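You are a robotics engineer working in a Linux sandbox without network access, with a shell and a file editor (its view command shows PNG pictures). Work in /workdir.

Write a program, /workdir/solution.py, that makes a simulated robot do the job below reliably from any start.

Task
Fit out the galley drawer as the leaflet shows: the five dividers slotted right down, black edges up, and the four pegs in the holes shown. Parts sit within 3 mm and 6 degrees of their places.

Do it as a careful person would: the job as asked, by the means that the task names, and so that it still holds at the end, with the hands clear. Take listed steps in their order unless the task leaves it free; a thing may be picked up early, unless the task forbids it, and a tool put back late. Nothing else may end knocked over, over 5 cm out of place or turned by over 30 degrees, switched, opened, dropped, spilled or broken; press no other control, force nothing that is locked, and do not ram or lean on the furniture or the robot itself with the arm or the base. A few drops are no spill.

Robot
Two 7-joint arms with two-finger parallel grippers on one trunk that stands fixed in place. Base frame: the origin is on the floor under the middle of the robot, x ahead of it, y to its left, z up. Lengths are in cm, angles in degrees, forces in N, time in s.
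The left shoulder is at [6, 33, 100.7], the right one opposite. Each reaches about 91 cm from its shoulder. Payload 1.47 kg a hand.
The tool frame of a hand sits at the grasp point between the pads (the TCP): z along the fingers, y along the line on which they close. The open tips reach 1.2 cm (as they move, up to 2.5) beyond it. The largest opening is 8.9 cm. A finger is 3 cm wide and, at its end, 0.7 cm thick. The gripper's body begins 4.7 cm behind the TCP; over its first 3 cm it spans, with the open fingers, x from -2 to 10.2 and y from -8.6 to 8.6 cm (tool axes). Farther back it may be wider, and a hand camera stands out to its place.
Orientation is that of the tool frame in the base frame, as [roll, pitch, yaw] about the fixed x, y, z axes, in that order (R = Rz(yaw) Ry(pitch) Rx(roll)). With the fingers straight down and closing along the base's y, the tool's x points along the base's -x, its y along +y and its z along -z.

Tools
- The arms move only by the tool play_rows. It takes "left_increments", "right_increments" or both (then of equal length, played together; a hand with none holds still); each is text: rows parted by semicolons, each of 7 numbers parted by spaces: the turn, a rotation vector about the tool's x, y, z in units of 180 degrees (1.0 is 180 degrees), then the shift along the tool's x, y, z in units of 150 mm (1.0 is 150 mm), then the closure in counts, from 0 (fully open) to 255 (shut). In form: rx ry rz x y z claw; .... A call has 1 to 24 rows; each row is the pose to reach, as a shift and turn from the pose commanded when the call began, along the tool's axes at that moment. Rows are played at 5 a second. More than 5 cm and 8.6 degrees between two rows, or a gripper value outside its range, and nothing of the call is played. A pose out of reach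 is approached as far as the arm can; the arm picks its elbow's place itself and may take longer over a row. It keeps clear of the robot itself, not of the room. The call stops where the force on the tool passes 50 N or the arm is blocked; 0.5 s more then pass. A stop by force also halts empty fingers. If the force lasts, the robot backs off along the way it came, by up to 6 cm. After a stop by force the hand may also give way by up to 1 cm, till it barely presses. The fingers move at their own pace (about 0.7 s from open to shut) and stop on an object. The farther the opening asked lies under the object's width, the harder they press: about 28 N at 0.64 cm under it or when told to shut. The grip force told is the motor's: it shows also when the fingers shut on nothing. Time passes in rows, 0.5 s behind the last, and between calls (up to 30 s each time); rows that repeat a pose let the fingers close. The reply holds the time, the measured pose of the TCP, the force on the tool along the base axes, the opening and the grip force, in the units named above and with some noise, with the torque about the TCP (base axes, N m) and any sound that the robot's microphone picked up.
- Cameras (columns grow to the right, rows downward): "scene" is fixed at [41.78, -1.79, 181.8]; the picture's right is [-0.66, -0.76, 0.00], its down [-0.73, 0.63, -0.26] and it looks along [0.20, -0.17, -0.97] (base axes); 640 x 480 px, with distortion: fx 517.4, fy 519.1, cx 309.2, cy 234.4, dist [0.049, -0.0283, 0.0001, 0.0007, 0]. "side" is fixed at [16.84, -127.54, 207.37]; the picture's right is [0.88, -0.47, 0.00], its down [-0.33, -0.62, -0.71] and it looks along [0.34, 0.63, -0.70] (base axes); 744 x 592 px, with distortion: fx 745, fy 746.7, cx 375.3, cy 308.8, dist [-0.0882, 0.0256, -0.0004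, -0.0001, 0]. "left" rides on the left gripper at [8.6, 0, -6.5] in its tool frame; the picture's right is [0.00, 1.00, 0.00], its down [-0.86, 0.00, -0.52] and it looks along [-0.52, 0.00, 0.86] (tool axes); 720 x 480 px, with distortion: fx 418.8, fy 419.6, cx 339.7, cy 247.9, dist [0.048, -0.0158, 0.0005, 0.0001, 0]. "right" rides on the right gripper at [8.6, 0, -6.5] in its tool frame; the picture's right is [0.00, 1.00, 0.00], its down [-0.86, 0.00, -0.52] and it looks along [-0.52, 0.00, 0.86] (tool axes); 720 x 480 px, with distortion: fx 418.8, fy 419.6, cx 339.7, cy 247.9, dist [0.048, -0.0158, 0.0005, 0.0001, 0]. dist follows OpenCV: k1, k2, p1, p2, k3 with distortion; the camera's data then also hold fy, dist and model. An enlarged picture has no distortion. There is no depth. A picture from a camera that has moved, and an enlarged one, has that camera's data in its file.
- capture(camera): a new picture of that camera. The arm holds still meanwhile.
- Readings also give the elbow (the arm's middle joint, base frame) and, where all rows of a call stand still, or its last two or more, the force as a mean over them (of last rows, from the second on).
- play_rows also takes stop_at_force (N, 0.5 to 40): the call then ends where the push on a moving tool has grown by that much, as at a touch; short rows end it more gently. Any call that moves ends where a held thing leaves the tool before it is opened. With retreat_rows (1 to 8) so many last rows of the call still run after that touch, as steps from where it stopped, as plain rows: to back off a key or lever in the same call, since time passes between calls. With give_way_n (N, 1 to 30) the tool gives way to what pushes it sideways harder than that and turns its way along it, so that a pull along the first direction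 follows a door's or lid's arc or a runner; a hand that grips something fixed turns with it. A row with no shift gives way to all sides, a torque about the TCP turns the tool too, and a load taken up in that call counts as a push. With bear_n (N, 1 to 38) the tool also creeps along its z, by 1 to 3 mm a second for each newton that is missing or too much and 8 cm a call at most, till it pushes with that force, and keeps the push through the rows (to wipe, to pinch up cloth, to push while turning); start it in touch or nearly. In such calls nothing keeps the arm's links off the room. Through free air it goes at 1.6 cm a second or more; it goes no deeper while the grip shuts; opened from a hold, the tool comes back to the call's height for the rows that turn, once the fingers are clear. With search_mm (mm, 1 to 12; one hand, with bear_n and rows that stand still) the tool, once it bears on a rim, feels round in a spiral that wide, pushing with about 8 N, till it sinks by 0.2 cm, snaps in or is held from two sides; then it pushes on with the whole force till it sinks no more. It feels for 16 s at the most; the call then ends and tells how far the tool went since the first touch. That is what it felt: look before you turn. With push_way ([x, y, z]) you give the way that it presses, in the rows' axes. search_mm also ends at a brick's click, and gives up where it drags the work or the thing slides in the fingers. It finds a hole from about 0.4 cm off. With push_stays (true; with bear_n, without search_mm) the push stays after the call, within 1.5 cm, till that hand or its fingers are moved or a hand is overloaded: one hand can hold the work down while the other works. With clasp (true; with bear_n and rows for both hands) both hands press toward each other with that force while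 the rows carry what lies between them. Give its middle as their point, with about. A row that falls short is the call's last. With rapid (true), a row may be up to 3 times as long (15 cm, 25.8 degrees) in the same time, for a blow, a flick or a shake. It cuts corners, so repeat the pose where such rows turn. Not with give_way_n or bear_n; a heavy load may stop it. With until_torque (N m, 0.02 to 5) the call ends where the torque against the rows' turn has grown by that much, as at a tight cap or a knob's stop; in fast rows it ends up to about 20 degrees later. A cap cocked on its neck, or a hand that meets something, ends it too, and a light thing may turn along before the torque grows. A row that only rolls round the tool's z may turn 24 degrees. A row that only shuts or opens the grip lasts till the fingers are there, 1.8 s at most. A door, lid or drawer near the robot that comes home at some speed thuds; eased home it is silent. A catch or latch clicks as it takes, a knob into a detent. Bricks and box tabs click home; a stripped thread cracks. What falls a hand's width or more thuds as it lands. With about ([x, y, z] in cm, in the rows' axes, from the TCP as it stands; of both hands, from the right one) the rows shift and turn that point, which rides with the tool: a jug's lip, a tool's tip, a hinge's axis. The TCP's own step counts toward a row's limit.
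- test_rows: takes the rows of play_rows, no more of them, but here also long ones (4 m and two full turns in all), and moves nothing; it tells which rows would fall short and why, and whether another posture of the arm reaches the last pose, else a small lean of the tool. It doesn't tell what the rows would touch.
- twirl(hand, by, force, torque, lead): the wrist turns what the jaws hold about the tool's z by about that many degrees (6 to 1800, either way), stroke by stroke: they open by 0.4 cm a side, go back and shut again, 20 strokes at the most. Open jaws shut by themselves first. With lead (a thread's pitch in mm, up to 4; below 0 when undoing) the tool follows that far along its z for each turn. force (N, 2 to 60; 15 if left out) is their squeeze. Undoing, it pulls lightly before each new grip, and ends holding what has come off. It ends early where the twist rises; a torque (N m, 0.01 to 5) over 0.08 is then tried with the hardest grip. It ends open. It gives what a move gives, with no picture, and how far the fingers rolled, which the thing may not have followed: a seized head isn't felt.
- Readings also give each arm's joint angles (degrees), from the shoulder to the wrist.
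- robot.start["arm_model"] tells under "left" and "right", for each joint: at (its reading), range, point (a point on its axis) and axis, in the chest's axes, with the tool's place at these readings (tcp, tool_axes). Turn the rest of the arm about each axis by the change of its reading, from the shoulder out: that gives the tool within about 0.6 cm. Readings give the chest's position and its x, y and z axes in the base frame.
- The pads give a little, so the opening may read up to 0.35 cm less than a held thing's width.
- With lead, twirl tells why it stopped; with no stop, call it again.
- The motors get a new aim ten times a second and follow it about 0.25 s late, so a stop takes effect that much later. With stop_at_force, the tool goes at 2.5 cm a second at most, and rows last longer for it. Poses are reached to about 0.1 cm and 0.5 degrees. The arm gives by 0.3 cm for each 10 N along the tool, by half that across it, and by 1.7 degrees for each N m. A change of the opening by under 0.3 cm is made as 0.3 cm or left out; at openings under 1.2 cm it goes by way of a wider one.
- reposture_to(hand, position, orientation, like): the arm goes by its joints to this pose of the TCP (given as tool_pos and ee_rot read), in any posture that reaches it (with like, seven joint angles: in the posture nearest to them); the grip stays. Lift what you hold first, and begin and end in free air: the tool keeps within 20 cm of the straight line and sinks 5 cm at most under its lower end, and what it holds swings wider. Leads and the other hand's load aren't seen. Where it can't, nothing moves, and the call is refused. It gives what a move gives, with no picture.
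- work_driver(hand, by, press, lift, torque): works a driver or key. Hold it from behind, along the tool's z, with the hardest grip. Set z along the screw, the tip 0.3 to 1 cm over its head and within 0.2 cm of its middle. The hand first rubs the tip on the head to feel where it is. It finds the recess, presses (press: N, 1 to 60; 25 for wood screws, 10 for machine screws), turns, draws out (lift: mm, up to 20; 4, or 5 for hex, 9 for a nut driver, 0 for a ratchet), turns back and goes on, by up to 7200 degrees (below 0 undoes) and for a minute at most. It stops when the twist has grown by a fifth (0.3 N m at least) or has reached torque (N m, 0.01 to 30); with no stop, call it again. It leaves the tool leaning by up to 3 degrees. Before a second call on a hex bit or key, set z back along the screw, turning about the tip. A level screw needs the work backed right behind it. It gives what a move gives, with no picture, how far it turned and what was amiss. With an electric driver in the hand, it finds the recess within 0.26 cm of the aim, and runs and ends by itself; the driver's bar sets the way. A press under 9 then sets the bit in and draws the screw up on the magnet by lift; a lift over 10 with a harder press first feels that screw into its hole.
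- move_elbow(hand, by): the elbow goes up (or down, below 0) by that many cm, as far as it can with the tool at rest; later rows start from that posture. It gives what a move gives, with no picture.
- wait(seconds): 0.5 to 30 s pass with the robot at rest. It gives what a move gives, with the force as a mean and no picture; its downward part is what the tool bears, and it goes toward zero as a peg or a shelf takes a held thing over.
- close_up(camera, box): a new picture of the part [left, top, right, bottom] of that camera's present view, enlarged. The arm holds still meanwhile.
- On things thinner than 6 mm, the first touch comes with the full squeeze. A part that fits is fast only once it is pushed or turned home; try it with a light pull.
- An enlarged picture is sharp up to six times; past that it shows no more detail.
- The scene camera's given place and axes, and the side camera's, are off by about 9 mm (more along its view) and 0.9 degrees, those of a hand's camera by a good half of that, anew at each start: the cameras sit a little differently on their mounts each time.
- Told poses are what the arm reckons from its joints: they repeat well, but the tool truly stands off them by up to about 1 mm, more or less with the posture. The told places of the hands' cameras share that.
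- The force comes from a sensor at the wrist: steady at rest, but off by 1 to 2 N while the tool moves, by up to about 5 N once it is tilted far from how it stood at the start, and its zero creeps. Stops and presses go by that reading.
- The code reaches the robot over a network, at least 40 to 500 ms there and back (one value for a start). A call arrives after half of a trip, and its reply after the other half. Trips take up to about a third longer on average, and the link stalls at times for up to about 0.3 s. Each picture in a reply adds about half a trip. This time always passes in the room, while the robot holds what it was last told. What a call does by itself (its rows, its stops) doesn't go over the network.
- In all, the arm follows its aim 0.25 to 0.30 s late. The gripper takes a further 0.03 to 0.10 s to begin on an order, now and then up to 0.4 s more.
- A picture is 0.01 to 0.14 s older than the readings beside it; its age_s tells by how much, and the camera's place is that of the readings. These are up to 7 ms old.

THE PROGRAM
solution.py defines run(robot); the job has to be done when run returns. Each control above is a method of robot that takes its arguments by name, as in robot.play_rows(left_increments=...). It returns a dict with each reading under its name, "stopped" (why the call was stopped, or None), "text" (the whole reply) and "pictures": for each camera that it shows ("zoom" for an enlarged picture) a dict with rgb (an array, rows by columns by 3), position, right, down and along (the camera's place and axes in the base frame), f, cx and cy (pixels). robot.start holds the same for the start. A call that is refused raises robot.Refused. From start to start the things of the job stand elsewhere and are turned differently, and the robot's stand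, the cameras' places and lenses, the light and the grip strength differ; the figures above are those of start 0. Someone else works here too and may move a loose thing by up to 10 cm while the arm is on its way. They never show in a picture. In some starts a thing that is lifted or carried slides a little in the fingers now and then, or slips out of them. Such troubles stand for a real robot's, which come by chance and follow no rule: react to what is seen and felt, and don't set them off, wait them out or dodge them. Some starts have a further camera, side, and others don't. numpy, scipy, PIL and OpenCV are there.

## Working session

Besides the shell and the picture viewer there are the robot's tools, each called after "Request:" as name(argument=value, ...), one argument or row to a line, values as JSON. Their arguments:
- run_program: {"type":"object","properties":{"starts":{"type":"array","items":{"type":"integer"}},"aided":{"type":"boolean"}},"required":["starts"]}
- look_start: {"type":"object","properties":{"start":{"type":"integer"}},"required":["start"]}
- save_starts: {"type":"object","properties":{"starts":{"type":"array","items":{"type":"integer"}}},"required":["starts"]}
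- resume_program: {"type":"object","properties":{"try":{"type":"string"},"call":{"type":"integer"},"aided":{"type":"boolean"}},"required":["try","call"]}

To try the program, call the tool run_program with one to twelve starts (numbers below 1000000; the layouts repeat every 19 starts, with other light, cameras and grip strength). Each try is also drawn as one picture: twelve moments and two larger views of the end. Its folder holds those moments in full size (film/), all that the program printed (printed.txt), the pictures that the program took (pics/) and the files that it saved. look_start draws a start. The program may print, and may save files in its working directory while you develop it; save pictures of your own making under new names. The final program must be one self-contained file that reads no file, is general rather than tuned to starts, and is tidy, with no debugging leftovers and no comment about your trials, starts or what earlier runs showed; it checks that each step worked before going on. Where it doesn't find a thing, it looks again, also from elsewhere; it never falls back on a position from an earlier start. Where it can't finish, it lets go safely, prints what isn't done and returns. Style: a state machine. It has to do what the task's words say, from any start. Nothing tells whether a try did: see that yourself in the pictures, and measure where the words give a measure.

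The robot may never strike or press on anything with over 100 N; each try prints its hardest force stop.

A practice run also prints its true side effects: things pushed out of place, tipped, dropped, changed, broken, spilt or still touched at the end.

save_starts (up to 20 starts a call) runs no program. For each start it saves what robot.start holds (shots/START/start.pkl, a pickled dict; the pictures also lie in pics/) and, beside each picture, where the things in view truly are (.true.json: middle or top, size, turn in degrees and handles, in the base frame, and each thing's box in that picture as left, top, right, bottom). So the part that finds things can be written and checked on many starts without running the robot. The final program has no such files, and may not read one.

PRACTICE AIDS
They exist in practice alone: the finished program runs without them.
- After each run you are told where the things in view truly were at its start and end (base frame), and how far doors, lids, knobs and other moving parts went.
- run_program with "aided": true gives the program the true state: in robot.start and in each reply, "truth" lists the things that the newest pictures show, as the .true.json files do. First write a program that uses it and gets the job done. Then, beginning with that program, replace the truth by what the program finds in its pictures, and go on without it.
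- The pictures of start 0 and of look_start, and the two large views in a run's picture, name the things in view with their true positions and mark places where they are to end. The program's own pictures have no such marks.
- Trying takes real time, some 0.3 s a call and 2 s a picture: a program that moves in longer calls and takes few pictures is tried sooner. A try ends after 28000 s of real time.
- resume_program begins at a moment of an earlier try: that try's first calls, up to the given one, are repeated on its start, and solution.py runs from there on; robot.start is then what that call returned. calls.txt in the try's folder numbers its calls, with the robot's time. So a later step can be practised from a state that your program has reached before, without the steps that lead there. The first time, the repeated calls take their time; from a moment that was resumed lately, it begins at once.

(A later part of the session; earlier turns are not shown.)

```bash
cd /workdir && sed -n 331,640p mod/50_planner.py
```

```text
        options = [(cost, grasp.turned(turn)) for (cost, grasp), turn in product(theirs, turns)]
        wrists = np.array([grasp.tool for _, grasp in options]) - mine.tool
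        gaps = np.minimum(length(wrists @ (0, 0, -25, 1), axis=1) / 4 - 6.4, 1.5)
        widths = np.array([grasp.width for _, grasp in options])
        for (a, b), width in product(((0, 0), (0, 1), (1, 0)), set(widths)):
            open_ = np.flatnonzero((gaps > 0.4) & (widths == width))
            poses = np.array([options[n][1][b] for n in open_]).reshape(-1, 4, 4)
            gaps[open_] = np.minimum(gaps[open_], hand_shape(width, PICK_PLAY).gaps(
                hand_shape(mine.width, PICK_PLAY).at(mine[a]), poses, 1.5))
        return sorted(((cost + 0.7 / gap, grasp) for (cost, grasp), gap in zip(options, gaps)
                       if gap > 0.4), key=lambda option: option[0])

    def takers(self, giver, part, mine, serving, relay):
        """The other hand's (cost, grasp) pairs for taking a part over, best first.

        They serve the seat; or, with `relay`, they let the giver take the part back in a way that does.
        """
        if not relay:
            return self.partners(part, mine, serving[self.other(giver)])[:10]
        relays = self.partners(part, mine, [(0, grasp) for grasp in relay_grasps(type(part))])
        return [(cost + HANDOVER_COST + more, grasp) for cost, grasp in relays[:8]
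                for more, _ in self.partners(part, grasp, serving[giver])[:1]]

    def handovers(self, giver, part, mine, seat):
        """Ways to pass a part on, each as the other hand's grasp and the postures of both."""
        serving = self.seat_grasps(part, seat)
        for relay in (False, True):
            for _, theirs in self.takers(giver, part, mine, serving, relay):
                for postures in islice(self.meetings(giver, part, mine, theirs), 2):
                    yield theirs, *postures

    def direct_pickup(self, part, picks, seat):
        """The best plan in which one of the picks serves the seat as it is, or None."""
        plans = []
        for hand in {pick.hand.name: pick.hand for pick in picks}.values():
            mine = [pick for pick in picks if pick.hand is hand]
            places = self.seatings(hand, part, seat, [pick.grasp.held for pick in mine])
            plans += [Plan(pick.cost + place.cost - pick.grasp.cost, part, seat, pick)
                      for pick, place in product(mine, places) if place.grasp is pick.grasp.held]
        return cheapest(plans)

    def pickup(self, part, frame, seat):
        """The easiest plan to bring a part from `frame` to a seat, with handovers if need be, or None."""
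        picks = self.picks(part, frame, grasps(type(part))) if frame[2, 2] > 0.98 else []
        picks = picks or self.picks(part, frame)
        best = self.direct_pickup(part, picks, seat)
        serving = picks and self.seat_grasps(part, seat)
        for relay, pick in chain(product([False], picks[:80]), product([True], picks[:15])):
            if best and best.cost < pick.cost + HANDOVER_COST * (1 + relay) + 1:
                continue
            for cost, theirs in self.takers(pick.hand, part, pick.grasp.held, serving, relay)[:2]:
                plan = Plan(pick.cost + HANDOVER_COST + cost, part, seat, pick)
                if cheapest([best, plan]) is plan and any(
                        self.meetings(pick.hand, part, pick.grasp.held, theirs)):
                    best = plan
        return best

    def pickup_by_stage(self, peg, seat, spare_seats):
        """A plan that leaves a peg in a spare hole from which the other hand can take it on."""
        plans, picks = [], self.picks(peg, peg.pose)
        for stage in spare_seats:
            first, frame = self.direct_pickup(peg, picks, stage), self.world.drawer.pose @ stage.frame
            second = first and self.direct_pickup(peg, self.picks(peg, frame, grasps(Peg)), seat)
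            if second:
                plans.append(first._replace(cost=first.cost + second.cost))
        return cheapest(plans)

    def pickup_by_rest(self, part, seat=None):
        """A plan that lays a part down, if need be where it can be taken anew for a seat; or None."""
        for pick in self.picks(part, part.pose)[:12:3]:
            if self.resting_place(pick.hand, part, pick.grasp.held, seat, 0 if seat else 1.2):
                return Plan(pick.cost, part, seat, pick)
        return None

    def resting_place(self, hand, part, grasp, seat, fall):
        """An access by which a held part can be left `fall` over a board or the table, or None.

        With a seat, it is one from which the part can be brought there.
        """
        world = self.world
        turns = (spin(Z, np.arange(0, 360, 30))[:, None] @ part.RESTS).reshape(-1, 3, 3)
        heights = -apply(pose(turns), part.shape.corners().reshape(-1, 3))[..., 2].min(1)
        spots = np.array(list(product(range(58, 84, 3), range(-54, 55, 3), [world.table])))
        grounds = [(spots[world.inland(spots) > 3], None)] + [
            (apply(board.pose, [(0, sum(board.kind.BOARD[2:]) / 2, 1.8)]), board) for board in world.boards]
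        frames, costs = [], []
        for spots, ground in grounds:
            here = pose(turns, spots[:, None] + heights[:, None] * Z).reshape(-1, 4, 4)
            gaps = part.shape.gaps(joined(world.things(part, ground)), here, 6.0)
            frames.append(here[gaps > 1.5])
            costs.append(reach_cost(hand.arm, frames[-1] @ grasp.tool) - gaps[gaps > 1.5] / 2)
        frames, costs = np.concatenate(frames), np.concatenate(costs)
        if seat:
            onward = [reach_cost(taker.arm, frames @ turn @ theirs.tool) + cost
                      for taker, serving in self.seat_grasps(part, seat).items()
                      for (cost, theirs), turn in product(serving[:40:4], part.alike[::6])]
            costs += np.min(onward, 0) if onward else np.inf
        best = frames[np.argsort(costs)[:min(60, np.isfinite(costs).sum())]]
        accesses = (access for frame in best
                    for access in self.accesses(hand, part, shifted(frame, fall * Z), PICK_PLAY, [grasp], 0.1))
        return next((access for access in islice(accesses, 4)
                     if not seat or self.pickup(part, shifted(access.frame, -fall * Z), seat)), None)

    def drag(self, part):
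        """A plan to slide a part that cannot be taken to where there is more room, or None."""
        world, ridge = self.world, part.ridge()
        level = Thing(pose(spin(Z, angle_about(Z, X, ridge[1] - ridge[0])), ridge.mean(0)), FLAT_PLAY)
        others = joined(world.things(part))
        spots = pose(position=np.linspace(*ridge, 7))
        choices = []
        for way, distance in product(ring(8), (0.7, 1.4, 3, 6, 9, 12)):
            by = level.pose[:3, :3] @ way * distance
            gaps = part.shape.gaps(others, shifted(part.pose, np.linspace(0, by, 9) + 0.3 * Z), 0.0)
            if gaps.min() > gaps[0] - 0.15 and world.inland(part.position + by) > 2:
                room = [POINT.gaps(others, shifted(spots, shift + 3 * Z), 4.0).mean() for shift in (0 * Z, by)]
                if room[1] > room[0] + 0.1:
                    choices.append((room[1] - room[0] - 0.02 * distance, way * distance, by))
        plans = []
        for gain, shift, by in sorted(choices, key=lambda choice: -choice[0]):
            # A peg rolls, by half the fingers' way; they must not run off it meanwhile.
            rolled = shift * Y * (type(part) is Peg)
            options = [grasp for grasp in presses(apply(inverse(level.pose), ridge))
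                       if not rolled.any() or abs(grasp.tool[1, 0]) > 0.99
                       and abs(grasp.tool[1, 3] + rolled[1]) < 1.45]
            goal = level.pose @ pose(position=shift + rolled)
            plan = options and cheapest(self.slides(level, goal, options, 0))
            if plan:
                taken = bool(self.picks(part, shifted(part.pose, by)))
                plans.append(plan._replace(cost=-gain - 10 * taken, part=part))
                if taken or len(plans) == 5:
                    break
        return cheapest(plans)

    def slides(self, thing, goal, options, play):
        """Plans in which one grasp serves a thing both where it is and at `goal`."""
        for hand in self.hands.values():
            ends = self.accesses(hand, thing, goal, play, options)
            for first, last in product(self.accesses(hand, thing, thing.pose, play, options), ends):
                if first.grasp is last.grasp:
                    yield Plan(first.cost + last.cost, thing, goal, first)

    def handy_drawer_poses(self, home, jobs):
        """Poses near `home` that bring the (part, seat) jobs into better reach, the best first."""
        drawer = self.world.drawer
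        moves = np.array(list(product((0, -2, -3.5, -5, -6.5, -8), range(-4, 5, 2), range(-14, 15, 7))))
        frames = pose(spin(Z, moves[:, 2]) @ home[:3, :3], home[:3, 3] + moves * (1, 1, 0))
        frames = np.concatenate([drawer.pose[None], frames])
        costs = np.r_[0, 4 + 0.3 * length(moves[:, :2], axis=1) + 0.12 * abs(moves[:, 2])]
        for part, seat in jobs:
            options = grasps(seat.kind)
            tools, free = seat_tools(seat)
            sources = (part.pose @ part.alike)[:, None] @ np.array([grasp.tool for grasp in options])
            picks, places = [], []
            for hand in self.hands.values():
                picks.append(reach_cost(hand.arm, sources).min(0) + [grasp.cost for grasp in options])
                place = np.full((len(frames),) + free.shape, np.inf)
                poses = frames[:, None] @ tools[free]
                place[:, free] = np.maximum(reach_cost(hand.arm, poses),
                                            reach_cost(hand.arm, shifted(poses, LIFT * Z)))
                places.append(place.min(1))
            direct = (np.array(picks)[:, None] + places).min((0, 2))
            passed = HANDOVER_COST + min(np.min(picks), 10) + np.min(places, (0, 2))
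            costs += np.minimum(np.minimum(direct, passed), 40)
        return [frames[k] for k in np.argsort(costs) if costs[k] < costs[0]]

    def drawer_move(self, goal):
        """The hand and grasp with which the drawer can be slid to `goal` untouched, or None."""
        drawer, world = self.world.drawer, self.world
        start, motion = drawer.pose, untwist(inverse(drawer.pose) @ goal)
        way = np.array([start @ twist(motion * share) for share in np.linspace(0, 1, 6)])
        for thing in world.things(drawer, *world.riders()):
            gaps = drawer.shape.gaps(thing.boxes(), way, 5.0)
            if gaps.min() < min(gaps[0] - 0.2, 4.5 if isinstance(thing, Part) else 0.4):
                return None
        plans = []
        for hand in self.hands.values():
            starts = self.accesses(hand, drawer, start, PICK_PLAY, margin=0.3)
            world.slide_drawer(goal)
            ends = self.accesses(hand, drawer, goal, PICK_PLAY, margin=0.3)
            world.slide_drawer(start)
            for first, last in product(starts, ends):
                if first.grasp is last.grasp:
                    # Sliding friction has a line of action; a grip on it need bear no torque.
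                    torque = (np.cross(first.grasp.tool[:3, 3], motion[:3])[2]
                              - 14 ** 2 * np.radians(motion[5]))
                    cost = first.cost + last.cost + 0.5 * abs(torque) / (length(motion[:3]) + 1)
                    plans.append(Plan(cost, drawer, goal, first))
        return cheapest(plans)

    def drawer_moves(self):
        """Plans to slide the drawer a little way off, on the table, the shortest first."""
        start = self.world.drawer.pose
        goals = [pose(spin(Z, turn) @ start[:3, :3], start[:3, 3] + (x, y, 0))
                 for turn, x, y in product((0, 20, -20), (0, -3, -6), (0, 4, -4)) if x or y]
        goals = [goal for goal in goals if self.world.inland(goal[:3, 3]) > 5.5]
        goals.sort(key=lambda goal: length(untwist(inverse(start) @ goal) * (1, 1, 1, 0, 0, 0.25)))
        return list(islice(filter(None, map(self.drawer_move, goals)), 12))

    def meetings(self, giver, part, mine, theirs):
        """Pairs of postures in which the giver offers a part and the other hand stands ready."""
        taker, obstacles = self.other(giver), self.world.obstacles(part)
        axes = tool_axes(*np.array(list(product(range(-180, 180, 20), range(0, 101, 20),
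                                                range(-180, 180, 30)))).T)
        spots = np.array(list(product((62, 68), (-8, 0, 8), self.world.table + np.array([17, 23]))))
        frames = pose((axes @ mine.tool[:3, :3].T)[:, None], spots).reshape(-1, 4, 4)
        spread = SIDE[giver.name] * (frames @ (mine.tool - theirs.tool) @ (0, 0, -25, 1))[:, 1]
        costs = (reach_cost(giver.arm, frames @ mine.tool) + 0.05 * frames[:, 2, 3]
                 + reach_cost(taker.arm, frames @ theirs.tool) + 0.1 * np.maximum(25 - spread, 0))
        frames = frames[np.argsort(costs)[:min(600, np.isfinite(costs).sum())]]
        shape = part.shape
        for grasp, k in product((mine, theirs), (0, 1)):
            shape += hand_shape(grasp.width, PICK_PLAY).at(grasp[k])
        for frame in frames[shape.gaps(obstacles, frames) > 2.5][:80:2]:
            offer = self.posture(giver, frame @ mine.tool,
                                 obstacles + hand_shape(theirs.width).at(frame @ theirs.back))
            if offer is not None:
                ready = self.posture(taker, frame @ theirs.back, obstacles + giver.arm.shape(offer)
                                     + hand_shape(mine.width).at(frame @ mine.back))
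                if ready is not None and len(taker.arm.postures(frame @ theirs.tool)):
                    yield offer, ready

    def viewpoints(self, hand, points, heading, tilt, distance):
        """Postures from which a hand's camera sees the points about as wished, best first."""
        ways = np.array(list(product(range(-180, 180, 15), range(-20, 61, 10), (0.8, 1, 1.2, 1.45))))
        axes = tool_axes(ways[:, 0], ways[:, 1] + 31) @ CAMERA_MOUNT[:3, :3]
        eyes = np.mean(points, 0) - distance * ways[:, 2:] * axes[:, :, 2]
        tools = pose(axes, eyes) @ inverse(CAMERA_MOUNT)
        costs = (reach_cost(hand.arm, tools) * 0.5 + ((ways[:, 1] - tilt) / 25) ** 2
                 + (((ways[:, 0] - heading + 180) % 360 - 180) / 50) ** 2 + 4 * abs(ways[:, 2] - 1))
        order = np.argsort(costs)[:min(300, np.isfinite(costs).sum())]
        other = self.other(hand)
        obstacles = self.world.obstacles() + other.boxes()
        order = order[hand_shape(hand.opening).gaps(obstacles, tools[order], 4.0) > 3.5]
        screens = joined(self.world.things(other.part)) + other.boxes()
        hidden = [screens.hide(eyes[k], points).mean() for k in order]
        for k in order[np.argsort(costs[order] + 8 * np.array(hidden))]:
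            joints = self.posture(hand, tools[k], obstacles, hand.joints)
            if joints is not None:
                yield joints

    @staticmethod
    def passable(hand, start, end, obstacles):
        """Whether the straight move of the joints is clear, and keeps a held part over the table."""
        steps = np.linspace(start, end, int(abs(end - start).max() / 2.5) + 3)
        tools = hand.arm.tool(steps)
        path = tools[:, :3, 3]
        beyond = overhang(path, hand.part)
        if (beyond > np.maximum(beyond[[0, -1]].max(0) + 1, 0)).any():
            return False
        gaps = hand.shape().gaps(obstacles, tools)
        gone, to_go = (length(path - path[k], axis=1) for k in (0, -1))
        needed = np.minimum(2.0, np.minimum(gaps[0] + 0.1 * gone, gaps[-1] + 0.1 * to_go) - 0.15)
        if (gaps < needed).any():
            return False
        for joints, tool in zip(steps[3:-3:4], tools[3:-3:4]):
            load = hand.part.shape.at(tool @ hand.hold) if hand.part else Boxes()
            if hand.arm.shape(joints).gap(obstacles + load, 0.5) < -0.5:
                return False
        return True

    def route(self, hand, goal):
        """Postures that lead to the goal without touching anything, or None."""
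        obstacles = self.world.obstacles(hand.part) + self.other(hand).boxes()
        known, random = {}, np.random.default_rng(0)

        def clear(a, b):
            key = (*a, *b)
            if key not in known:
                known[key] = self.passable(hand, a, b, obstacles)
            return known[key]

        def free(joints):
            return (joints is not None and hand.arm.shape(joints).gap(obstacles) > 0
                    and hand.shape().at(hand.arm.tool(joints)).gap(obstacles) > 1.5
                    and (not hand.part or overhang(hand.arm.tool(joints)[:3, 3], True).max() < 3))

        def exits(end):
            """Ways out of an end of the route: none, or by a posture higher up or farther back."""
            tool = hand.arm.tool(end)
            inward = unit((hand.arm.shoulder - tool[:3, 3]) * (1, 1, 0))
            shifts = [5 * Z + inward, 11 * Z + 5 * inward, 18 * Z + 10 * inward, -8 * tool[:3, 2]]
            postures = [self.posture(hand, shifted(tool, by), obstacles, end) for by in shifts]
            return [[]] + [[joints] for joints in postures if free(joints) and clear(end, joints)]

        def middles():
            """No posture half way, then high ones over the table, then any."""
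            yield []
            half = (hand.joints + goal) / 2
            tool = hand.arm.tool(half)
            spot = (60, tool[1, 3] / 2 + 12 * SIDE[hand.name], self.world.table + 32)
            upright = tool_axes(angle_about(Z, X, tool[:3, 0] + tool[:3, 2]), 10)
            for axes in (tool[:3, :3], upright):
                yield [self.posture(hand, pose(axes, spot), obstacles, half)]
            yield [self.rest(hand)]
            for _ in range(60):
                yield [np.clip(half + random.normal(size=7) * 25, *(hand.arm.range + (10, -10)).T)]

        if clear(hand.joints, goal):
            return [goal]
        pairs = sorted(product(enumerate(exits(hand.joints)), enumerate(exits(goal))),
                       key=lambda pair: pair[0][0] + pair[1][0])
        for middle in (middle for middle in middles() if all(map(free, middle))):
            for (_, first), (_, last) in pairs:
                way = (first or [hand.joints]) + middle + (last or [goal])
                if all(map(clear, way, way[1:])):
                    return first + middle + last + [goal]
        return None
```

```bash
cd /workdir && sed -n 1,330p mod/60_job.py
```

```text
# ------------------------------------------------------------------------------------------ job

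class Job:
    """The state machine. Each state is a method that returns the next state."""

    MOST_SETBACKS, MOST_STEPS, MOST_SHOVES = 20, 200, 6

    def __init__(self, robot):
        self.rig, self.world = Rig(robot), World()
        self.hands = self.rig.hands
        self.planner = Planner(self.world, self.hands)
        self.seats, self.spare_seats = divider_seats(), []
        self.calibrated = self.checked = self.helped = False
        self.drawer_shift = pose()
        self.plan = self.grasp = self.seat_turn = self.lost_at = None
        self.setbacks = self.setbacks_with_part = self.shoves = 0

    def run(self):
        state = self.survey
        for _ in range(self.MOST_STEPS):
            try:
                state = state()
            except Setback as setback:
                print(f"{state.__name__}: {setback}")
                self.setbacks += setback.weight
                if isinstance(setback, Slip):
                    self.lost_at = setback.spot
                    self.world.parts.remove(setback.part)
                state = self.recover
            if not state or self.setbacks >= self.MOST_SETBACKS:
                break
        self.finish()

    # ---- moving

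    def reaches(self, hand, *goals):
        """Brings an arm to the first of these postures with a clear way; tells whether any had one."""
        for goal in goals:
            for _ in range(3):
                route = [] if abs(goal - hand.joints).max() < 1.5 else self.planner.route(hand, goal)
                if route is None:
                    break
                if not route or self.rig.repose_by(hand, *route):
                    return True
        return False

    def travel(self, hand, *goals):
        if not self.reaches(hand, *goals):
            raise Setback(f"no clear way for the {hand.name} arm")

    def travel_to(self, hand, tool, like=None):
        obstacles = self.world.obstacles(hand.part)
        postures = [self.planner.posture(hand, tool, obstacles, near) for near in (like, hand.joints)]
        self.travel(hand, *(joints for joints in postures if joints is not None))

    def park(self, *hands):
        """Brings arms to rest; one whose way is barred goes after the other."""
        hands = list(hands or self.hands.values())
        if len(hands) > 1 and not self.planner.route(hands[0], self.planner.rest(hands[0])):
            hands.reverse()
        for hand in hands:
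            self.travel(hand, self.planner.rest(hand))

    def aim(self, hand, points, heading, tilt, distance):
        """Points a hand's camera at something; tells whether that could be done."""
        if hand.claw:
            self.rig.grip(hand, FULL_OPENING)
        viewpoints = self.planner.viewpoints(hand, points, heading, tilt, distance)
        if not self.reaches(hand, *islice(viewpoints, 3)):
            return False
        self.rig.settle()
        return True

    def withdraw(self, hand, grasp, play):
        """Opens the fingers and draws them back the way they came."""
        hand.part = None
        self.rig.grip(hand, grasp.width + play)
        if not self.rig.slide(hand, hand.tool @ inverse(grasp.tool) @ grasp.back, 0.6, touch=12):
            raise Setback("the hand caught on something as it drew back")

    # ---- looking

    def fixed_views(self, *things):
        points = joined(things).corners().reshape(-1, 3) if things else None
        return [self.rig.look(name, points) for name in self.rig.fixed]

    def heading_to(self, hand, point):
        return angle_about(Z, X, point - hand.arm.shoulder)

    def overviews(self, *wishes):
        """Views from high above, each wished as (hand, x, y, swing, tilt), as far as they can be had."""
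        views = []
        for name, x, y, swing, tilt in wishes:
            hand, spot = self.hands[name], np.array([x, y, self.world.table + 3])
            self.park(self.planner.other(hand))
            if self.aim(hand, spot[None], self.heading_to(hand, spot) + swing, tilt, 39):
                views.append(self.rig.look(name))
        return views

    def views_around(self, spot):
        """Views of a spot on the table from all cameras and several sides."""
        self.park()
        corners = np.r_[spot[:2], self.world.table + 3] + 24 * ring(4) @ spin(Z, 45)
        return [self.rig.look(name, corners) for name in self.rig.fixed] + self.overviews(*(
            (name, *spot[:2], *way) for name in HANDS for way in ((-45, 10), (45, 10), (0, 35))))

    def rounds_of_views(self):
        """Views of where things are expected; then more and more, as long as they are asked for."""
        self.park()
        middle = self.world.drawer.position[1] / 2 + self.setbacks % 3 - 1
        views = self.fixed_views() + self.overviews(
            ("left", 70, middle + 30, 0, 15), ("right", 68, middle - 28, 40, 15),
            ("right", 72, middle - 42, -30, 15))
        if self.lost_at is not None:
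            views += self.views_around(self.lost_at)
        if not self.open_seats() or self.lost_at is not None:
            self.park()
            views += self.fixed_views(self.world.drawer)
        yield views
        yield self.overviews(("right", 60, -52, 0, 15), ("right", 85, -25, 0, 25),
                             ("right", 70, -5, 0, 10), ("left", 70, -5, 0, 10),
                             ("left", 85, 20, 0, 25), ("left", 65, 52, 0, 15))
        yield self.views_around(self.world.drawer.position)
        yield self.views_around(np.array([70, middle - 35]))

    def locate_drawer(self, views):
        """Fits the drawer where it was last; if it has been moved, searches for it."""
        world = self.world
        drawer, last = world.drawer, world.drawer.pose
        if fit(views, {drawer: drawer.freedom()}, world.things(), 0.25)[drawer].share < 0.7:
            drawer.pose = last
            if measure(views, drawer, world.things()).share < 0.6:
                found = search(Drawer, views, world.table, [world.leaflet])
                drawer.pose = found.pose if found else last
                if not found:
                    raise Setback("the drawer is not to be seen")
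        world.put_drawer(drawer.pose)

    def check_seats(self, views, *parts):
        """Measures parts that should be in their seats; one that is seen not to be loses it."""
        drawer = self.world.drawer
        freedoms = {part: part.freedom(Seat.PLAY) for part in parts}
        agreements = fit(views, {drawer: drawer.freedom(), **freedoms}, self.world.things(), 0.2)
        for part in parts:
            seen = agreements[part]
            if seen.expected >= 12 and not (seen.share > 0.5 and part.seat.holds(part, drawer)):
                part.seat, part.play = None, part.LOOSE_PLAY
        self.world.put_drawer(drawer.pose)
        return all(part.seat for part in parts)

    # ---- states: finding things

    def survey(self):
        """Finds the drawer and the leaflet roughly."""
        world = self.world
        self.park()
        views = [self.rig.look("scene")]
        for hand in (None, *self.hands.values()):
            if hand:
                views = self.overviews((hand.name, 72, 5 * SIDE[hand.name], 0, 15))
                self.park(hand)
            if views:
                world.drawer = search(Drawer, views, world.table) or world.drawer
            if views and world.drawer:
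                leaflet = search(Leaflet, views, world.table, [world.drawer], 12, [1.5])
                if leaflet and leaflet.pose[0, 0] > 0.3:
                    world.leaflet = leaflet
                    return self.calibrate
        raise Setback("the drawer or the leaflet is not to be seen")

    def calibrate(self):
        """Solves for all cameras' errors from views of the drawer from many sides."""
        world, drawer = self.world, self.world.drawer
        points = apply(drawer.pose, list(product((-14, 0, 10), (-7, 7), [3])))
        views = self.fixed_views(drawer)
        for hand in self.hands.values():
            for swing, tilt in ((50, 0), (0, 35), (0, -5), (-55, 30), (-100, 5)):
                if self.aim(hand, points, (swing - 10) * SIDE[hand.name], tilt, 32):
                    views.append(self.rig.look(hand.name))
            self.park(hand)
        views += self.fixed_views(drawer)
        usable = []
        for view in views:
            seen = search(Drawer, [view], world.table)
            if seen and seen.agreement.share > 0.75 and not apart(drawer.pose, seen.pose, 7, 10):
                view.slip = untwist(inverse(view.told) @ drawer.pose @ inverse(seen.pose) @ view.frame)
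                usable.append(view)
        names = [view.camera.name for view in usable]
        if "scene" not in names or any(names.count(name) < 3 for name in HANDS):
            raise Setback("too few views show the drawer")
        fit(usable, {drawer: drawer.freedom((4, 4, 0.25, 0.05, 0.05, 5))}, reach=0.3, calibrate=True)
        if any((abs(view.slip) > 4 * view.camera.wobble).any()
               or (abs(view.camera.offset) > 4.5 * view.camera.tolerance).any() for view in usable):
            for camera in self.rig.cameras.values():
                camera.forget()
            raise Setback("the views of the drawer do not agree")
        self.rig.fixed = {name: view for name, view in self.rig.fixed.items() if name in names}
        world.table, self.calibrated = drawer.position[2], True
        return self.read_leaflet

    def read_leaflet(self):
        """Reads from the leaflet which holes take the pegs."""
        world, leaflet = self.world, self.world.leaflet
        for source in ("scene", "right", "left"):
            if source == "scene":
                view = self.rig.look("scene", leaflet.boxes().corners()[0])
            else:
                spot = apply(leaflet.pose @ Leaflet.SHEET, [(0, -9, 7)])
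                if not self.aim(self.hands[source], spot, 0, 45, 30):
                    continue
                view = self.rig.look(source)
                self.park()
            leaflet.pose = (search(Leaflet, [view], world.table, [world.drawer], 6, [1.5]) or leaflet).pose
            if fit([view], {leaflet: leaflet.freedom()}, [world.drawer])[leaflet].good:
                holes = read_peg_holes(view, leaflet)
                if holes:
                    self.seats += [Seat(Peg, *hole) for hole in holes]
                    self.spare_seats = [Seat(Peg, *hole) for hole in Drawer.HOLES
                                        if hole not in holes and hole[0] > -13 and hole[1] <= 0]
                    return self.find_parts
        raise Setback("the leaflet cannot be read")

    def find_parts(self):
        """Checks the seated parts and finds all others, looking further while any is missing."""
        world, views, hints = self.world, [], []
        for more in self.rounds_of_views():
            views += more
            for view in views:
                view.explain([])
            self.locate_drawer(views)
            self.check_seats(views, *(part for part in world.parts if part.seat))
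            hints += [part for part in world.parts if not part.seat]
            world.parts = [part for part in world.parts if part.seat]
            seats = self.open_seats()
            seated = [seat.kind(world.drawer.pose @ seat.frame, Seat.PLAY) for seat in seats]
            world.parts += find_missing(views, world.table, world.things(), hints + seated)
            for part, seat in product(world.parts, seats):
                if not part.seat and seat.holds(part, world.drawer):
                    part.seat = seat
            world.put_drawer(world.drawer.pose)
            world.note_boards()
            if len(world.parts) == len(self.seats):
                self.lost_at = None
                break
        world.note_outline()
        self.checked = True
        return self.choose

    # ---- states: deciding

    def open_seats(self):
        return [seat for seat in self.seats if all(part.seat is not seat for part in self.world.parts)]

    def loose(self, kind):
        return [part for part in self.world.parts if type(part) is kind and part.seat not in self.seats]

    def choose(self):
        """Plans the next part in the leaflet's order, a fallen one first, the drawer in reach."""
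        world, seats = self.world, self.open_seats()
        if not seats:
            return self.put_drawer_back
        jobs = [job for kind in (Cross, Comb, Peg)
                for job in zip(self.loose(kind), (seat for seat in seats if seat.kind is kind))]
        home = world.drawer.pose @ inverse(self.drawer_shift)
        for goal in [] if self.shoves else self.planner.handy_drawer_poses(home, jobs):
            if self.plan_drawer_move(goal):
                return self.move_drawer
        kind = next((type(part) for part in world.riders() if not part.seat), seats[0].kind)
        seats = [seat for seat in seats if seat.kind is kind]
        free = [part for part in self.loose(kind) if not world.covered(part)]
        fallen = [part for part in free if world.astray(part)]
        for parts in (fallen, [part for part in free if part not in fallen]):
            if any(self.plan_pickup(parts, seat) for seat in seats):
                return self.pick
            if self.shoves < self.MOST_SHOVES and any(self.plan_shove(part, seats[0]) for part in parts):
                self.shoves += 1
                return self.move_drawer if self.plan.part is world.drawer else self.drag
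            if kind is Peg and any(self.plan_clearing(part) for part in parts if part in world.riders()):
                return self.pick
        raise DeadEnd(f"no {kind.name} can be brought to its place")

    def plan_pickup(self, parts, seat):
        """Plans to bring one of the parts to a seat; if need be, by way of another place."""
        planner = self.planner
        self.plan = (cheapest(planner.pickup(part, part.pose, seat) for part in parts)
                     or cheapest(planner.pickup_by_stage(part, seat, self.spare_seats)
                                 for part in parts if type(part) is Peg and not part.seat)
                     or cheapest(planner.pickup_by_rest(part, seat) for part in parts))
        return self.plan is not None

    def plan_shove(self, part, seat):
        """Plans to drag a part, or to slide the drawer so that it can be taken or else dragged."""
        world, start = self.world, self.world.drawer.pose
        self.plan = self.planner.drag(part)
        if not self.plan and part.boxes().gap(world.drawer.boxes(), 9) < 8:
            for dragging, move in product((False, True), self.planner.drawer_moves()):
                world.slide_drawer(move.goal)
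                helps = self.planner.drag(part) if dragging else self.plan_pickup([part], seat)
                world.slide_drawer(start)
                if helps:
                    self.plan, self.lost_at = move, part.position
                    break
        return self.plan is not None

    def plan_clearing(self, part):
        """Plans to take out again a part that hems a loose one in; the combs lock the crosses."""
        gaps = {other: other.boxes().gap(part.boxes(), 9) for other in self.world.parts if other.seat}
        near = {type(other) for other in gaps if gaps[other] < 3.2}
        for kind in (Peg, Comb, Cross):
            others = [other for other in sorted(gaps, key=gaps.get) if type(other) is kind
                      and (gaps[other] < 3.2 or kind is Comb and Cross in near)]
            if others:
                self.plan = next(filter(None, (self.planner.pickup_by_rest(other) for other in others)), None)
                return self.plan is not None
        return False

    def plan_drawer_move(self, goal):
        self.plan = self.planner.drawer_move(goal)
        return self.plan is not None

    # ---- states: handling

    def approach(self):
        """Brings the planned hand, open, to where it comes in from, and takes views there."""
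        _, hand, grasp, frame, joints, play = self.plan.access
        self.checked = False
        self.park(self.planner.other(hand))
        self.rig.grip(hand, grasp.width + play)
        self.travel_to(hand, frame @ grasp.back, joints)
        self.rig.settle()
```

```bash
cd /workdir && sed -n 331,604p mod/60_job.py; cat mod/90_debug.py; cat tmp/x.py tmp/k5.py
```

```text
        return [self.rig.look(hand.name)] + self.fixed_views(self.plan.part)

    def close_on(self, hand, thing, frame, grasp):
        """Comes in along the fingers and shuts them; checks that the thing is between them."""
        if apart(hand.tool, frame @ grasp.back, 4, 20) or not self.rig.slide(hand, frame @ grasp.back):
            raise Setback(f"the {hand.name} hand is not in line with the {thing.name}")
        back, opening = hand.tool, hand.opening
        goal = frame @ grasp.tool
        if self.rig.slide(hand, goal, 0.4, touch=8) or not apart(goal, hand.tool, 1.3 * grasp.graze, 5):
            self.rig.grip(hand, 0)
            if grasp.held.width - 0.3 < hand.opening < grasp.width + 0.35:
                return
            self.rig.grip(hand, opening)
        self.rig.slide(hand, back, 0.6)
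        raise Setback(f"the {hand.name} hand did not get hold of the {thing.name}")

    def move_drawer(self):
        """Takes the drawer by a wall and slides it."""
        _, drawer, goal, (_, hand, grasp, *_) = self.plan
        planned = drawer.pose
        self.locate_drawer(self.approach())
        start = drawer.pose
        if length(start[:3, 3] - planned[:3, 3]) > 1:
            return self.find_parts
        self.close_on(hand, drawer, start, grasp)
        self.rig.slide(hand, goal @ inverse(start) @ hand.tool, 0.3, touch=30)
        self.world.slide_drawer(hand.tool @ inverse(grasp.tool))
        self.withdraw(hand, grasp, PICK_PLAY)
        self.park(hand)
        drawer.pose = pose(spin(Z, angle_about(Z, X, drawer.pose[:3, 0])),
                           np.r_[drawer.position[:2], self.world.table])
        self.locate_drawer(self.fixed_views(drawer))
        self.drawer_shift = self.drawer_shift @ inverse(start) @ drawer.pose
        if length(drawer.position - goal[:3, 3]) > 2:
            raise Setback("the drawer did not follow")
        return self.choose if self.lost_at is None else self.find_parts

    def measure_loose(self, views, part):
        """Measures a part from close by; tells whether it lies about as the plan takes it to."""
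        planned = part.pose
        for part.play in (part.play, part.LOOSE_PLAY):
            if measure(views, part, self.world.things()).good:
                return (length(part.position - planned[:3, 3]) < 1.2
                        and angle_between(part.pose[:3, 2], planned[:3, 2]) < 8)
            part.pose = planned
        raise Setback(f"the {part.name} is not where it was")

    def drag(self):
        """Presses the shut fingertips on a part and slides it to where there is more room."""
        _, part, goal, (_, hand, grasp, frame, *_) = self.plan
        planned = part.position
        if not self.measure_loose(self.approach(), part):
            return self.choose
        frame, by = shifted(frame, part.position - planned), (goal - frame)[:3, 3]
        self.rig.slide(hand, frame @ grasp.back)
        self.rig.slide(hand, shifted(frame @ grasp.tool, -0.5 * Z), 0.3, touch=3)
        if hand.tool[2, 3] < (frame @ grasp.tool)[2, 3] + grasp.graze:
            down = (hand.tool[:3, :3].T @ -Z).tolist()
            self.rig.slide(hand, shifted(hand.tool, by), 0.5, bear_n=6, push_way=down)
        self.rig.slide(hand, shifted(hand.tool, LIFT * Z), 0.5, touch=12)
        self.lost_at, part.play = part.position + by / 2, part.LOOSE_PLAY
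        part.pose = shifted(part.pose, by)
        return self.find_parts

    def pick(self):
        """Measures the part from close by, grips it and lifts it."""
        _, part, _, (_, hand, grasp, frame, *_) = self.plan
        views = self.approach()
        part.pose = frame
        if not self.measure_loose(views, part):
            return self.choose
        self.close_on(hand, part, part.pose, grasp)
        if grasp.becomes:
            part.pose = hand.tool @ inverse(grasp.becomes.tool)
        part.seat = None
        hand.take(part)
        self.grasp, self.setbacks_with_part, self.shoves = grasp.held, 0, 0
        self.rig.slide(hand, shifted(hand.tool, LIFT * Z), 0.5, touch=15)
        return self.carry

    @property
    def holder(self):
        return next((hand for hand in self.hands.values() if hand.part), None)

    def present_grasp(self):
        """The grasp as the part now sits in the fingers."""
        tool = inverse(self.holder.hold)
        return self.grasp._replace(tool=tool, back=tool @ inverse(self.grasp.tool) @ self.grasp.back)

    def carry(self):
        """Brings the held part over its seat, or has it handed over if this grasp won't do."""
        hand, seat = self.holder, self.plan.goal
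        if not seat:
            return self.set_down
        ways = self.planner.seatings(hand, hand.part, seat, [self.present_grasp()], 0.05)
        if not ways:
            return self.hand_over
        self.park(self.planner.other(hand))
        self.travel_to(hand, shifted(ways[0].frame @ ways[0].grasp.tool, LIFT * Z), ways[0].joints)
        self.seat_turn = inverse(self.world.drawer.pose) @ ways[0].frame
        return self.insert

    def measure_held(self, hand, views, *others):
        """Fits the held part, and the other things with it, to the views."""
        part, things = hand.part, self.world.things() + [Shade(hand.tool, FLAT_PLAY)]
        pad = hand.tool @ pose(position=1.3 * Z)
        freedom = pad, np.array((1, 0.2, 0.8, 8, 10, 5) if hand.opening > 3 else (1.2, 0.05, 0.8, 0.3, 10, 0.3))
        frames, best = part.look_alikes(), (0, 0, part.pose)
        for turn in (0, 30, -30, 60, -60):
            for frame, trust in zip(frames, (1, 0.9)):
                part.pose = pad @ pose(spin(Y, turn)) @ inverse(pad) @ frame
                snap(views, part, freedom, things)
                seen = fit(views, {part: freedom}, things, 0.25)[part]
                best = max(best, (trust * seen.worth, seen.share, part.pose), key=lambda trial: trial[0])
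            if best[1] > 0.65:
                break
        part.pose = best[2]
        if not fit(views, {part: freedom, **{thing: thing.freedom() for thing in others}}, things, 0.25)[part].good:
            part.pose = hand.tool @ hand.hold
            raise Setback(f"the {part.name} is not seen in the fingers")
        hand.take(part)

    def hand_over(self):
        """Passes the held part to the other hand in the air."""
        giver = self.holder
        taker, part = self.planner.other(giver), giver.part
        for theirs, offer, ready in islice(
                self.planner.handovers(giver, part, self.present_grasp(), self.plan.goal), 6):
            self.park(taker)
            self.rig.grip(taker, theirs.width + PICK_PLAY)
            if self.reaches(giver, offer) and self.reaches(taker, ready):
                break
        else:
            return self.set_down
        self.rig.settle()
        hold = giver.hold
        self.measure_held(giver, [self.rig.look(name) for name in HANDS] + self.fixed_views(part))
        if apart(hold, giver.hold, 0.8, 8):
            return self.carry
        self.close_on(taker, part, part.pose, theirs)
        mine, self.grasp = self.present_grasp(), theirs
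        taker.take(part)
        self.withdraw(giver, mine, PICK_PLAY)
        self.park(giver)
        return self.carry

    def seat_views(self, hand, part):
        self.rig.settle()
        names = [hand.name] + [OTHER[hand.name]] * self.helped
        return [self.rig.look(name) for name in names] + self.fixed_views(self.world.drawer, part)

    def align(self, hand, height, aside=(0, 0, 0)):
        """Measures part and drawer in the same views, and brings the part true over its seat.

        Returns False where either has shifted so much that the way in must be planned anew.
        """
        drawer, part, hold = self.world.drawer, hand.part, hand.hold
        for _ in range(4):
            views, last = self.seat_views(hand, part), drawer.pose
            self.locate_drawer(views)
            if length(drawer.position - last[:3, 3]) > 1:
                return False
            self.measure_held(hand, views, drawer)
            self.world.put_drawer(drawer.pose)
            slid = untwist(inverse(hold) @ hand.hold)
            if length(slid[:3]) > 0.4 or length(slid[3:]) > 3:
                return False
            goal = shifted(drawer.pose @ self.seat_turn, height * Z + aside)
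            if type(part) is Peg:
                goal = part.stood_like(goal)
            feet = part.shape.corners()[-1, ::2]
            miss = apply(goal, feet) - apply(part.pose, feet)
            if not self.rig.slide(hand, goal @ inverse(hand.hold), 0.3, touch=8):
                raise Setback(f"the {part.name} touched something over the drawer")
            if abs(miss[:, :2]).max() < 0.2 and np.ptp(miss[:, 2]) < 0.3:
                break
        return True

    def insert(self):
        """Lowers the part into its seat and lets go; where it stands on a rim, tries close by."""
        hand, seat = self.holder, self.plan.goal
        part, helper = hand.part, self.planner.other(hand)
        goal = self.world.drawer.pose @ self.seat_turn
        natural = spin(Z, self.heading_to(helper, goal[:3, 3])) @ X
        across = hand.tool[:3, 1] * np.sign(dot(hand.tool[:3, 1], natural))
        points = apply(shifted(goal, (part.ENTRY + 1) * Z), part.shape.corners().reshape(-1, 3))
        self.helped = self.aim(helper, points, angle_about(Z, X, across + natural), 35, 30)
        if type(part) is Peg and not self.align(hand, part.ENTRY + 1.5):
            return self.carry
        for aside in (0 * Z, 0 * Z, *0.14 * ring(4), *0.25 * ring(6)):
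            if not self.align(hand, part.ENTRY + part.HOVER, aside):
                return self.carry
            above = hand.tool
            self.rig.slide(hand, shifted(above, (goal[2, 3] - 0.1 - part.position[2]) * Z), 0.15, touch=8)
            if part.position[2] - goal[2, 3] < 0.2:
                break
            self.rig.slide(hand, above, 0.4)
        else:
            raise Setback(f"the {part.name} does not go down")
        grasp = self.present_grasp()
        part.seat = seat
        self.world.put_drawer(self.world.drawer.pose)
        self.withdraw(hand, grasp, SEAT_PLAY)
        views = self.seat_views(hand, part)
        self.locate_drawer(views)
        if not self.check_seats(views, part):
            self.lost_at = part.position
            raise Setback(f"the {part.name} is not in its place")
        self.park(helper, hand)
        return self.choose

    def put_drawer_back(self):
        """Undoes most of the drawer's shift, if it was large."""
        shift = untwist(self.drawer_shift)
        if length(shift[:3]) > 3 or abs(shift[5]) > 15:
            for share in (0.85, 0.7, 1.0):
                if self.plan_drawer_move(self.world.drawer.pose @ inverse(twist(shift * share))):
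                    return self.move_drawer
        return None if self.checked else self.find_parts

    def set_down(self):
        """Lays the held part down; if it can, where it may be taken in a better way."""
        hand = self.holder
        part, grasp = hand.part, self.present_grasp()
        self.setbacks += 1
        self.park(self.planner.other(hand))
        for seat, fall in ((self.plan.goal, 0), (self.plan.goal, 1.2), (None, 1.2), (None, 3)):
            access = self.planner.resting_place(hand, part, grasp, seat, fall)
            if access:
                self.travel_to(hand, shifted(access.frame @ grasp.tool, LIFT * Z), access.joints)
                break
        self.let_go(hand)
        return self.find_parts

    def let_go(self, hand):
        """Lowers the held part till it touches something, and leaves it there."""
        part, grasp = hand.part, self.present_grasp()
        height = part.boxes().corners()[..., 2].min() - self.world.table
        self.rig.slide(hand, shifted(hand.tool, -(height + 0.3) * Z), 0.3, touch=5)
        self.lost_at, part.play = part.position, part.LOOSE_PLAY
        self.withdraw(hand, grasp, PICK_PLAY)

    def recover(self):
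        """Raises the hands; then goes on with the held part, or looks at everything anew."""
        for hand in self.hands.values():
            rise = self.world.table + (14 if hand.part else 19) - hand.tool[2, 3]
            if hand.tool[0, 3] > 45 and rise > 0:
                inward = unit((hand.arm.shoulder - hand.tool[:3, 3]) * (1, 1, 0))
                self.rig.slide(hand, shifted(hand.tool, min(rise, LIFT) * Z), 0.5, touch=10)
                if not hand.part and rise > LIFT:
                    self.rig.slide(hand, shifted(hand.tool, (rise - LIFT) * (Z + inward)), touch=10)
        if self.holder:
            self.setbacks_with_part += 1
            return self.carry if self.setbacks_with_part < 3 else self.set_down
        if not self.calibrated:
            return self.survey
        return self.find_parts if self.spare_seats else self.read_leaflet

    def finish(self):
        """Lets go of anything still held, clears the hands and tells what is not done."""
        with suppress(Setback):
            if self.holder:
                self.set_down()
        with suppress(Setback):
            if self.holder:
                self.let_go(self.holder)
        with suppress(Setback):
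            self.park()
        for seat in self.open_seats():
            print(f"Not done: {seat}")


def run(robot):
    Job(robot).run()


# ======== DEV ONLY
import pickle as _pk, time as _tm, traceback as _tb
np.set_printoptions(precision=2, suppress=True, linewidth=200)
_LOG = []; _FITS = []; _J = [None]; _T = [0]; _TRUTH = [None]; _NP = [0]; _LIMIT = [3000, 1000]; _CPU0 = [0]
def _log(*a): _LOG.append('%6.1f ' % _T[0] + ' '.join(str(x) for x in a))
_print = print
def print(*a):
    _log('!!', *a)
    if not str(a[0]).startswith('Not done'): _print('%.0fs' % _T[0], str(a[0]).replace(' has slipped from the fingers', ' slip').replace(' divider', '').replace(' the ', ' '))
def _wrap(cls, name, after):
    f = getattr(cls, name)
    def g(self, *a, **k):
        r = f(self, *a, **k); after(self, r, *a, **k); return r
    g.__name__ = name; setattr(cls, name, g)
def _cmd(self, r, control, **k):
    _T[0] = r['time_s']
    if _T[0] > _LIMIT[0]: raise RuntimeError('dev time limit')
    if r.get('stopped'): _log('   STOP', control, r['stopped'])
    for key in r:
        if 'sound' in key and r[key]: _log('   SOUND', r[key])
_wrap(Rig, 'command', _cmd)
_c0 = Rig.command
def _c1(self, control, **k):
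    try: r = _c0(self, control, **k)
    except self.robot.Refused as e:
        _log('   REFUSED', control, e, self.hands[k['hand']].joints.round() if 'hand' in k else '', np.round(k.get('like', 0))); raise
    except Setback:
        _log('   SLIP in', control, *[(h.name, h.tool[:3, 3].round(1), h.tool[:3, 2]) for h in self.hands.values()]); raise
    if 'search_mm' in k: _log('   FEEL', r['text'][:260].replace(chr(10), ' | '), [h.tool[:3, 3] for h in self.hands.values()])
    return r
Rig.command = _c1
_wrap(Rig, 'slide', lambda s, r, h, g, *a, **k: _log('  slide', h.name, r, 'to', g[:3, 3], 'err', h.tool[:3, 3] - g[:3, 3], 'rot %.2f' % length(untwist(inverse(g) @ h.tool)[3:]), 'F', h.force, 'w', h.opening, 'slack %.1f' % h.arm.slack(h.tool)))
_wrap(Rig, 'grip', lambda s, r, h, o: _log('  grip', h.name, round(o, 1), '->', h.opening, h.force))
_wrap(Rig, 'repose', lambda s, r, h, q: _log('  repose', h.name, r, h.tool[:3, 3].round(), 'dq %.0f' % abs(q - h.joints).max(), 'w', h.opening))
_vi = View.__init__
def _vinit(self, camera, picture, shape):
    _vi(self, camera, picture, shape); self.index = _NP[0]; _NP[0] += 1
    _PICS.append(dict({k: v for k, v in picture.items() if k != 'rgb'}, cam=camera.name, png=cv2.imencode('.jpg', picture['rgb'][..., ::-1], [1, 97, cv2.IMWRITE_JPEG_SAMPLING_FACTOR, cv2.IMWRITE_JPEG_SAMPLING_FACTOR_444])[1], shape=(shape.frames, shape.halves), t=_T[0]))
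_PICS = []; View.__init__ = _vinit
_fit = fit; _QUIET = [0]
def fit(views, freedoms, others=(), reach=0.8, calibrate=False):
    before = {t: t.pose for t in freedoms}
    r = _fit(views, freedoms, others, reach, calibrate)
    if not _QUIET[0]:
        _FITS.append(dict(views=[(v.index, v.camera.offset, v.camera.spread, v.slip) for v in views], things=[(type(t).__name__, before[t], t.pose, freedoms[t]) for t in freedoms], others=[(type(t).__name__, t.pose, t.shape.frames, t.shape.halves) for t in others if t not in freedoms], reach=reach))
        _log(' fit#%d' % (len(_FITS) - 1), [v.index for v in views], *['%s %d/%d/%d d=%s' % (t.name[:5], *r[t], np.r_[t.position - before[t][:3, 3], untwist(t.pose @ inverse(before[t]))[3:]]) for t in freedoms])
    return r
def _quiet(f, show):
    def g(*a, **k):
        _QUIET[0] += 1; t0 = _tm.process_time()
        try: r = f(*a, **k)
        finally: _QUIET[0] -= 1
        show(r, _tm.process_time() - t0, *a); return r
    return g
def _desc(t): return '%s%s t%.0f %d/%d/%d' % (t.name[:3], t.position.round(1), angle_between(t.pose[:3, 2], Z), *t.agreement)
search = _quiet(search, lambda r, t, kind, views, *a: _log(' search', [v.index for v in views], r and _desc(r)))
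def _showfm(r, t, views, table, known, hints):
    pk = lambda ts: [(type(t).__name__, t.pose, t.shape.frames, t.shape.halves, t.play) for t in ts]
    _FITS.append(dict(views=[(v.index, v.camera.offset, v.camera.spread, v.slip) for v in views], table=table, known=pk(known), hints=pk(hints), found=pk(r)))
    _log(' missing#%d %.0fs' % (len(_FITS) - 1, t), [v.index for v in views], *map(_desc, r))
find_missing = _quiet(find_missing, _showfm)
def _state(name):
    f = getattr(Job, name)
    def g(self):
        p = self.plan
        _log('STATE', name, *(['%s %s cost %.1f tool' % (p.access.hand.name, p.goal if name == 'pick' else (p.goal - p.access.frame)[:2, 3], p.cost), p.access.grasp.tool[:3, 3], p.access.grasp.tool[:3, 2], 'W%.1f+%.1f%s' % (p.access.grasp.width, p.access.play, ' GRAZE' * bool(p.access.grasp.graze)), p.part.position.round(1), 't%.0f' % angle_between(p.part.pose[:3, 2], Z)] if name in ('pick', 'move_drawer', 'drag') else []))
        if _STOP(self, name): return None
        if _tm.process_time() - _CPU0[0] > _LIMIT[1] and name != 'finish': _print('CPU LIMIT'); return None
        return f(self)
    g.__name__ = name; setattr(Job, name, g)
def _STOP(job, name): return False
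for _n in 'survey calibrate read_leaflet find_parts choose move_drawer pick carry hand_over insert put_drawer_back recover finish inspect press set_down drag'.split():
    if hasattr(Job, _n): _state(_n)
_wrap(Job, 'calibrate', lambda s, r: _log('CAL', s.world.drawer.position, *['%s %s' % (n, c.offset) for n, c in s.rig.cameras.items()]))
_wrap(Job, 'read_leaflet', lambda s, r: _log('HOLES', [tuple(x.frame[:2, 3].tolist()) for x in s.seats[5:]]))
def run(robot):
    job = Job(robot); t0 = _CPU0[0] = _tm.process_time()
    try: job.run()
    except Exception: _log(_tb.format_exc()); _print(_tb.format_exc()[-600:])
    finally:
        _print('END t=%.0f cpu=%.0f setbacks=%d open=%d' % (_T[0], _tm.process_time() - t0, job.setbacks, len(job.open_seats())))
        open('log.txt', 'w').write('\n'.join(_LOG) + '\n'); _pk.dump((_PICS, _FITS), open('fits.pkl', 'wb'))
_LIMIT[:]=[4500,1800]
_choose=Job.choose; _NO=[0]
def _ch(self):
    try: r=_choose(self); _NO[0]=0; return r
    except Setback:
        _NO[0]+=1
        if _NO[0]>=2: _print('GIVE UP',[(p.name[:3],p.position.round(1).tolist(),round(angle_between(p.pose[:3,2],Z))) for p in self.loose(self.open_seats()[0].kind)]); return None
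        raise
_ch.__name__='choose'; Job.choose=_ch
# deliberate drops, mostly of pegs over the drawer
_LIMIT[:]=[5000,2000]
_R=[None]; _DONE=set(); _SEED=1; _P={Cross:0,Comb:0,Peg:.45}
def _drop(job,hand):
    r=_R[0]; rig=job.rig; part=hand.part; v=np.zeros(3)
    ways=job.planner.seatings(hand,part,job.plan.goal,[job.present_grasp()],0.1)
    if ways:
        job.park(job.planner.other(hand))
        T=shifted(ways[0].frame@ways[0].grasp.tool,LIFT*Z); q=job.planner.posture(hand,T,job.world.obstacles(part),ways[0].joints)
        route=job.planner.route(hand,q); v=unit((T-hand.tool)[:3,3]*(1,1,0))*r.uniform(0.3,2.5)
        pts=[hand.joints]+route; fs=np.linspace(0,len(route)-1e-6,60); ok=[]
        for f in fs:
            k=int(f); p=apply(inverse(job.world.drawer.pose),(hand.arm.tool(pts[k]+(pts[k+1]-pts[k])*(f-k))@hand.hold)[:3,3])
            if -3<p[0]<15 and abs(p[1])<10: ok.append(f)
        f=r.choice(ok or fs); k=int(f)
        rig.repose_by(hand,*route[:k],pts[k]+(pts[k+1]-pts[k])*(f-k))
    w=hand.opening; hand.claw=int(255*(1-(w+0.5)/FULL_OPENING)); _log('DROP',part.name,part.position)
    rig.play(hand,[np.r_[hand.tool[:3,:3].T@v*k,0,0,0] for k in (1,2,3)]); rig.settle(); rig.grip(hand,0); rig.grip(hand,0)
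    hand.part=None; raise Slip(part,part.position)
_carry=Job.carry
def _c(self):
    if _R[0] is None: _R[0]=np.random.default_rng(int(abs(self.world.leaflet.position[1])*1e4)+_SEED)
    hand=self.holder; r=_R[0]; n=len(self.open_seats())
    if n not in _DONE:
        _DONE.add(n)
        if r.random()<_P[type(hand.part)]: _drop(self,hand)
    return _carry(self)
_c.__name__='carry'; Job.carry=_c
_choose=Job.choose; _NO=[0]
def _ch(self):
    try: r=_choose(self); _NO[0]=0; return r
    except Setback:
        _NO[0]+=1
        if _NO[0]>=2: _print('GIVE UP',[(p.name[:3],p.position.round(1).tolist(),round(angle_between(p.pose[:3,2],Z))) for p in self.loose(self.open_seats()[0].kind)]); return None
        raise
_ch.__name__='choose'; Job.choose=_ch
```

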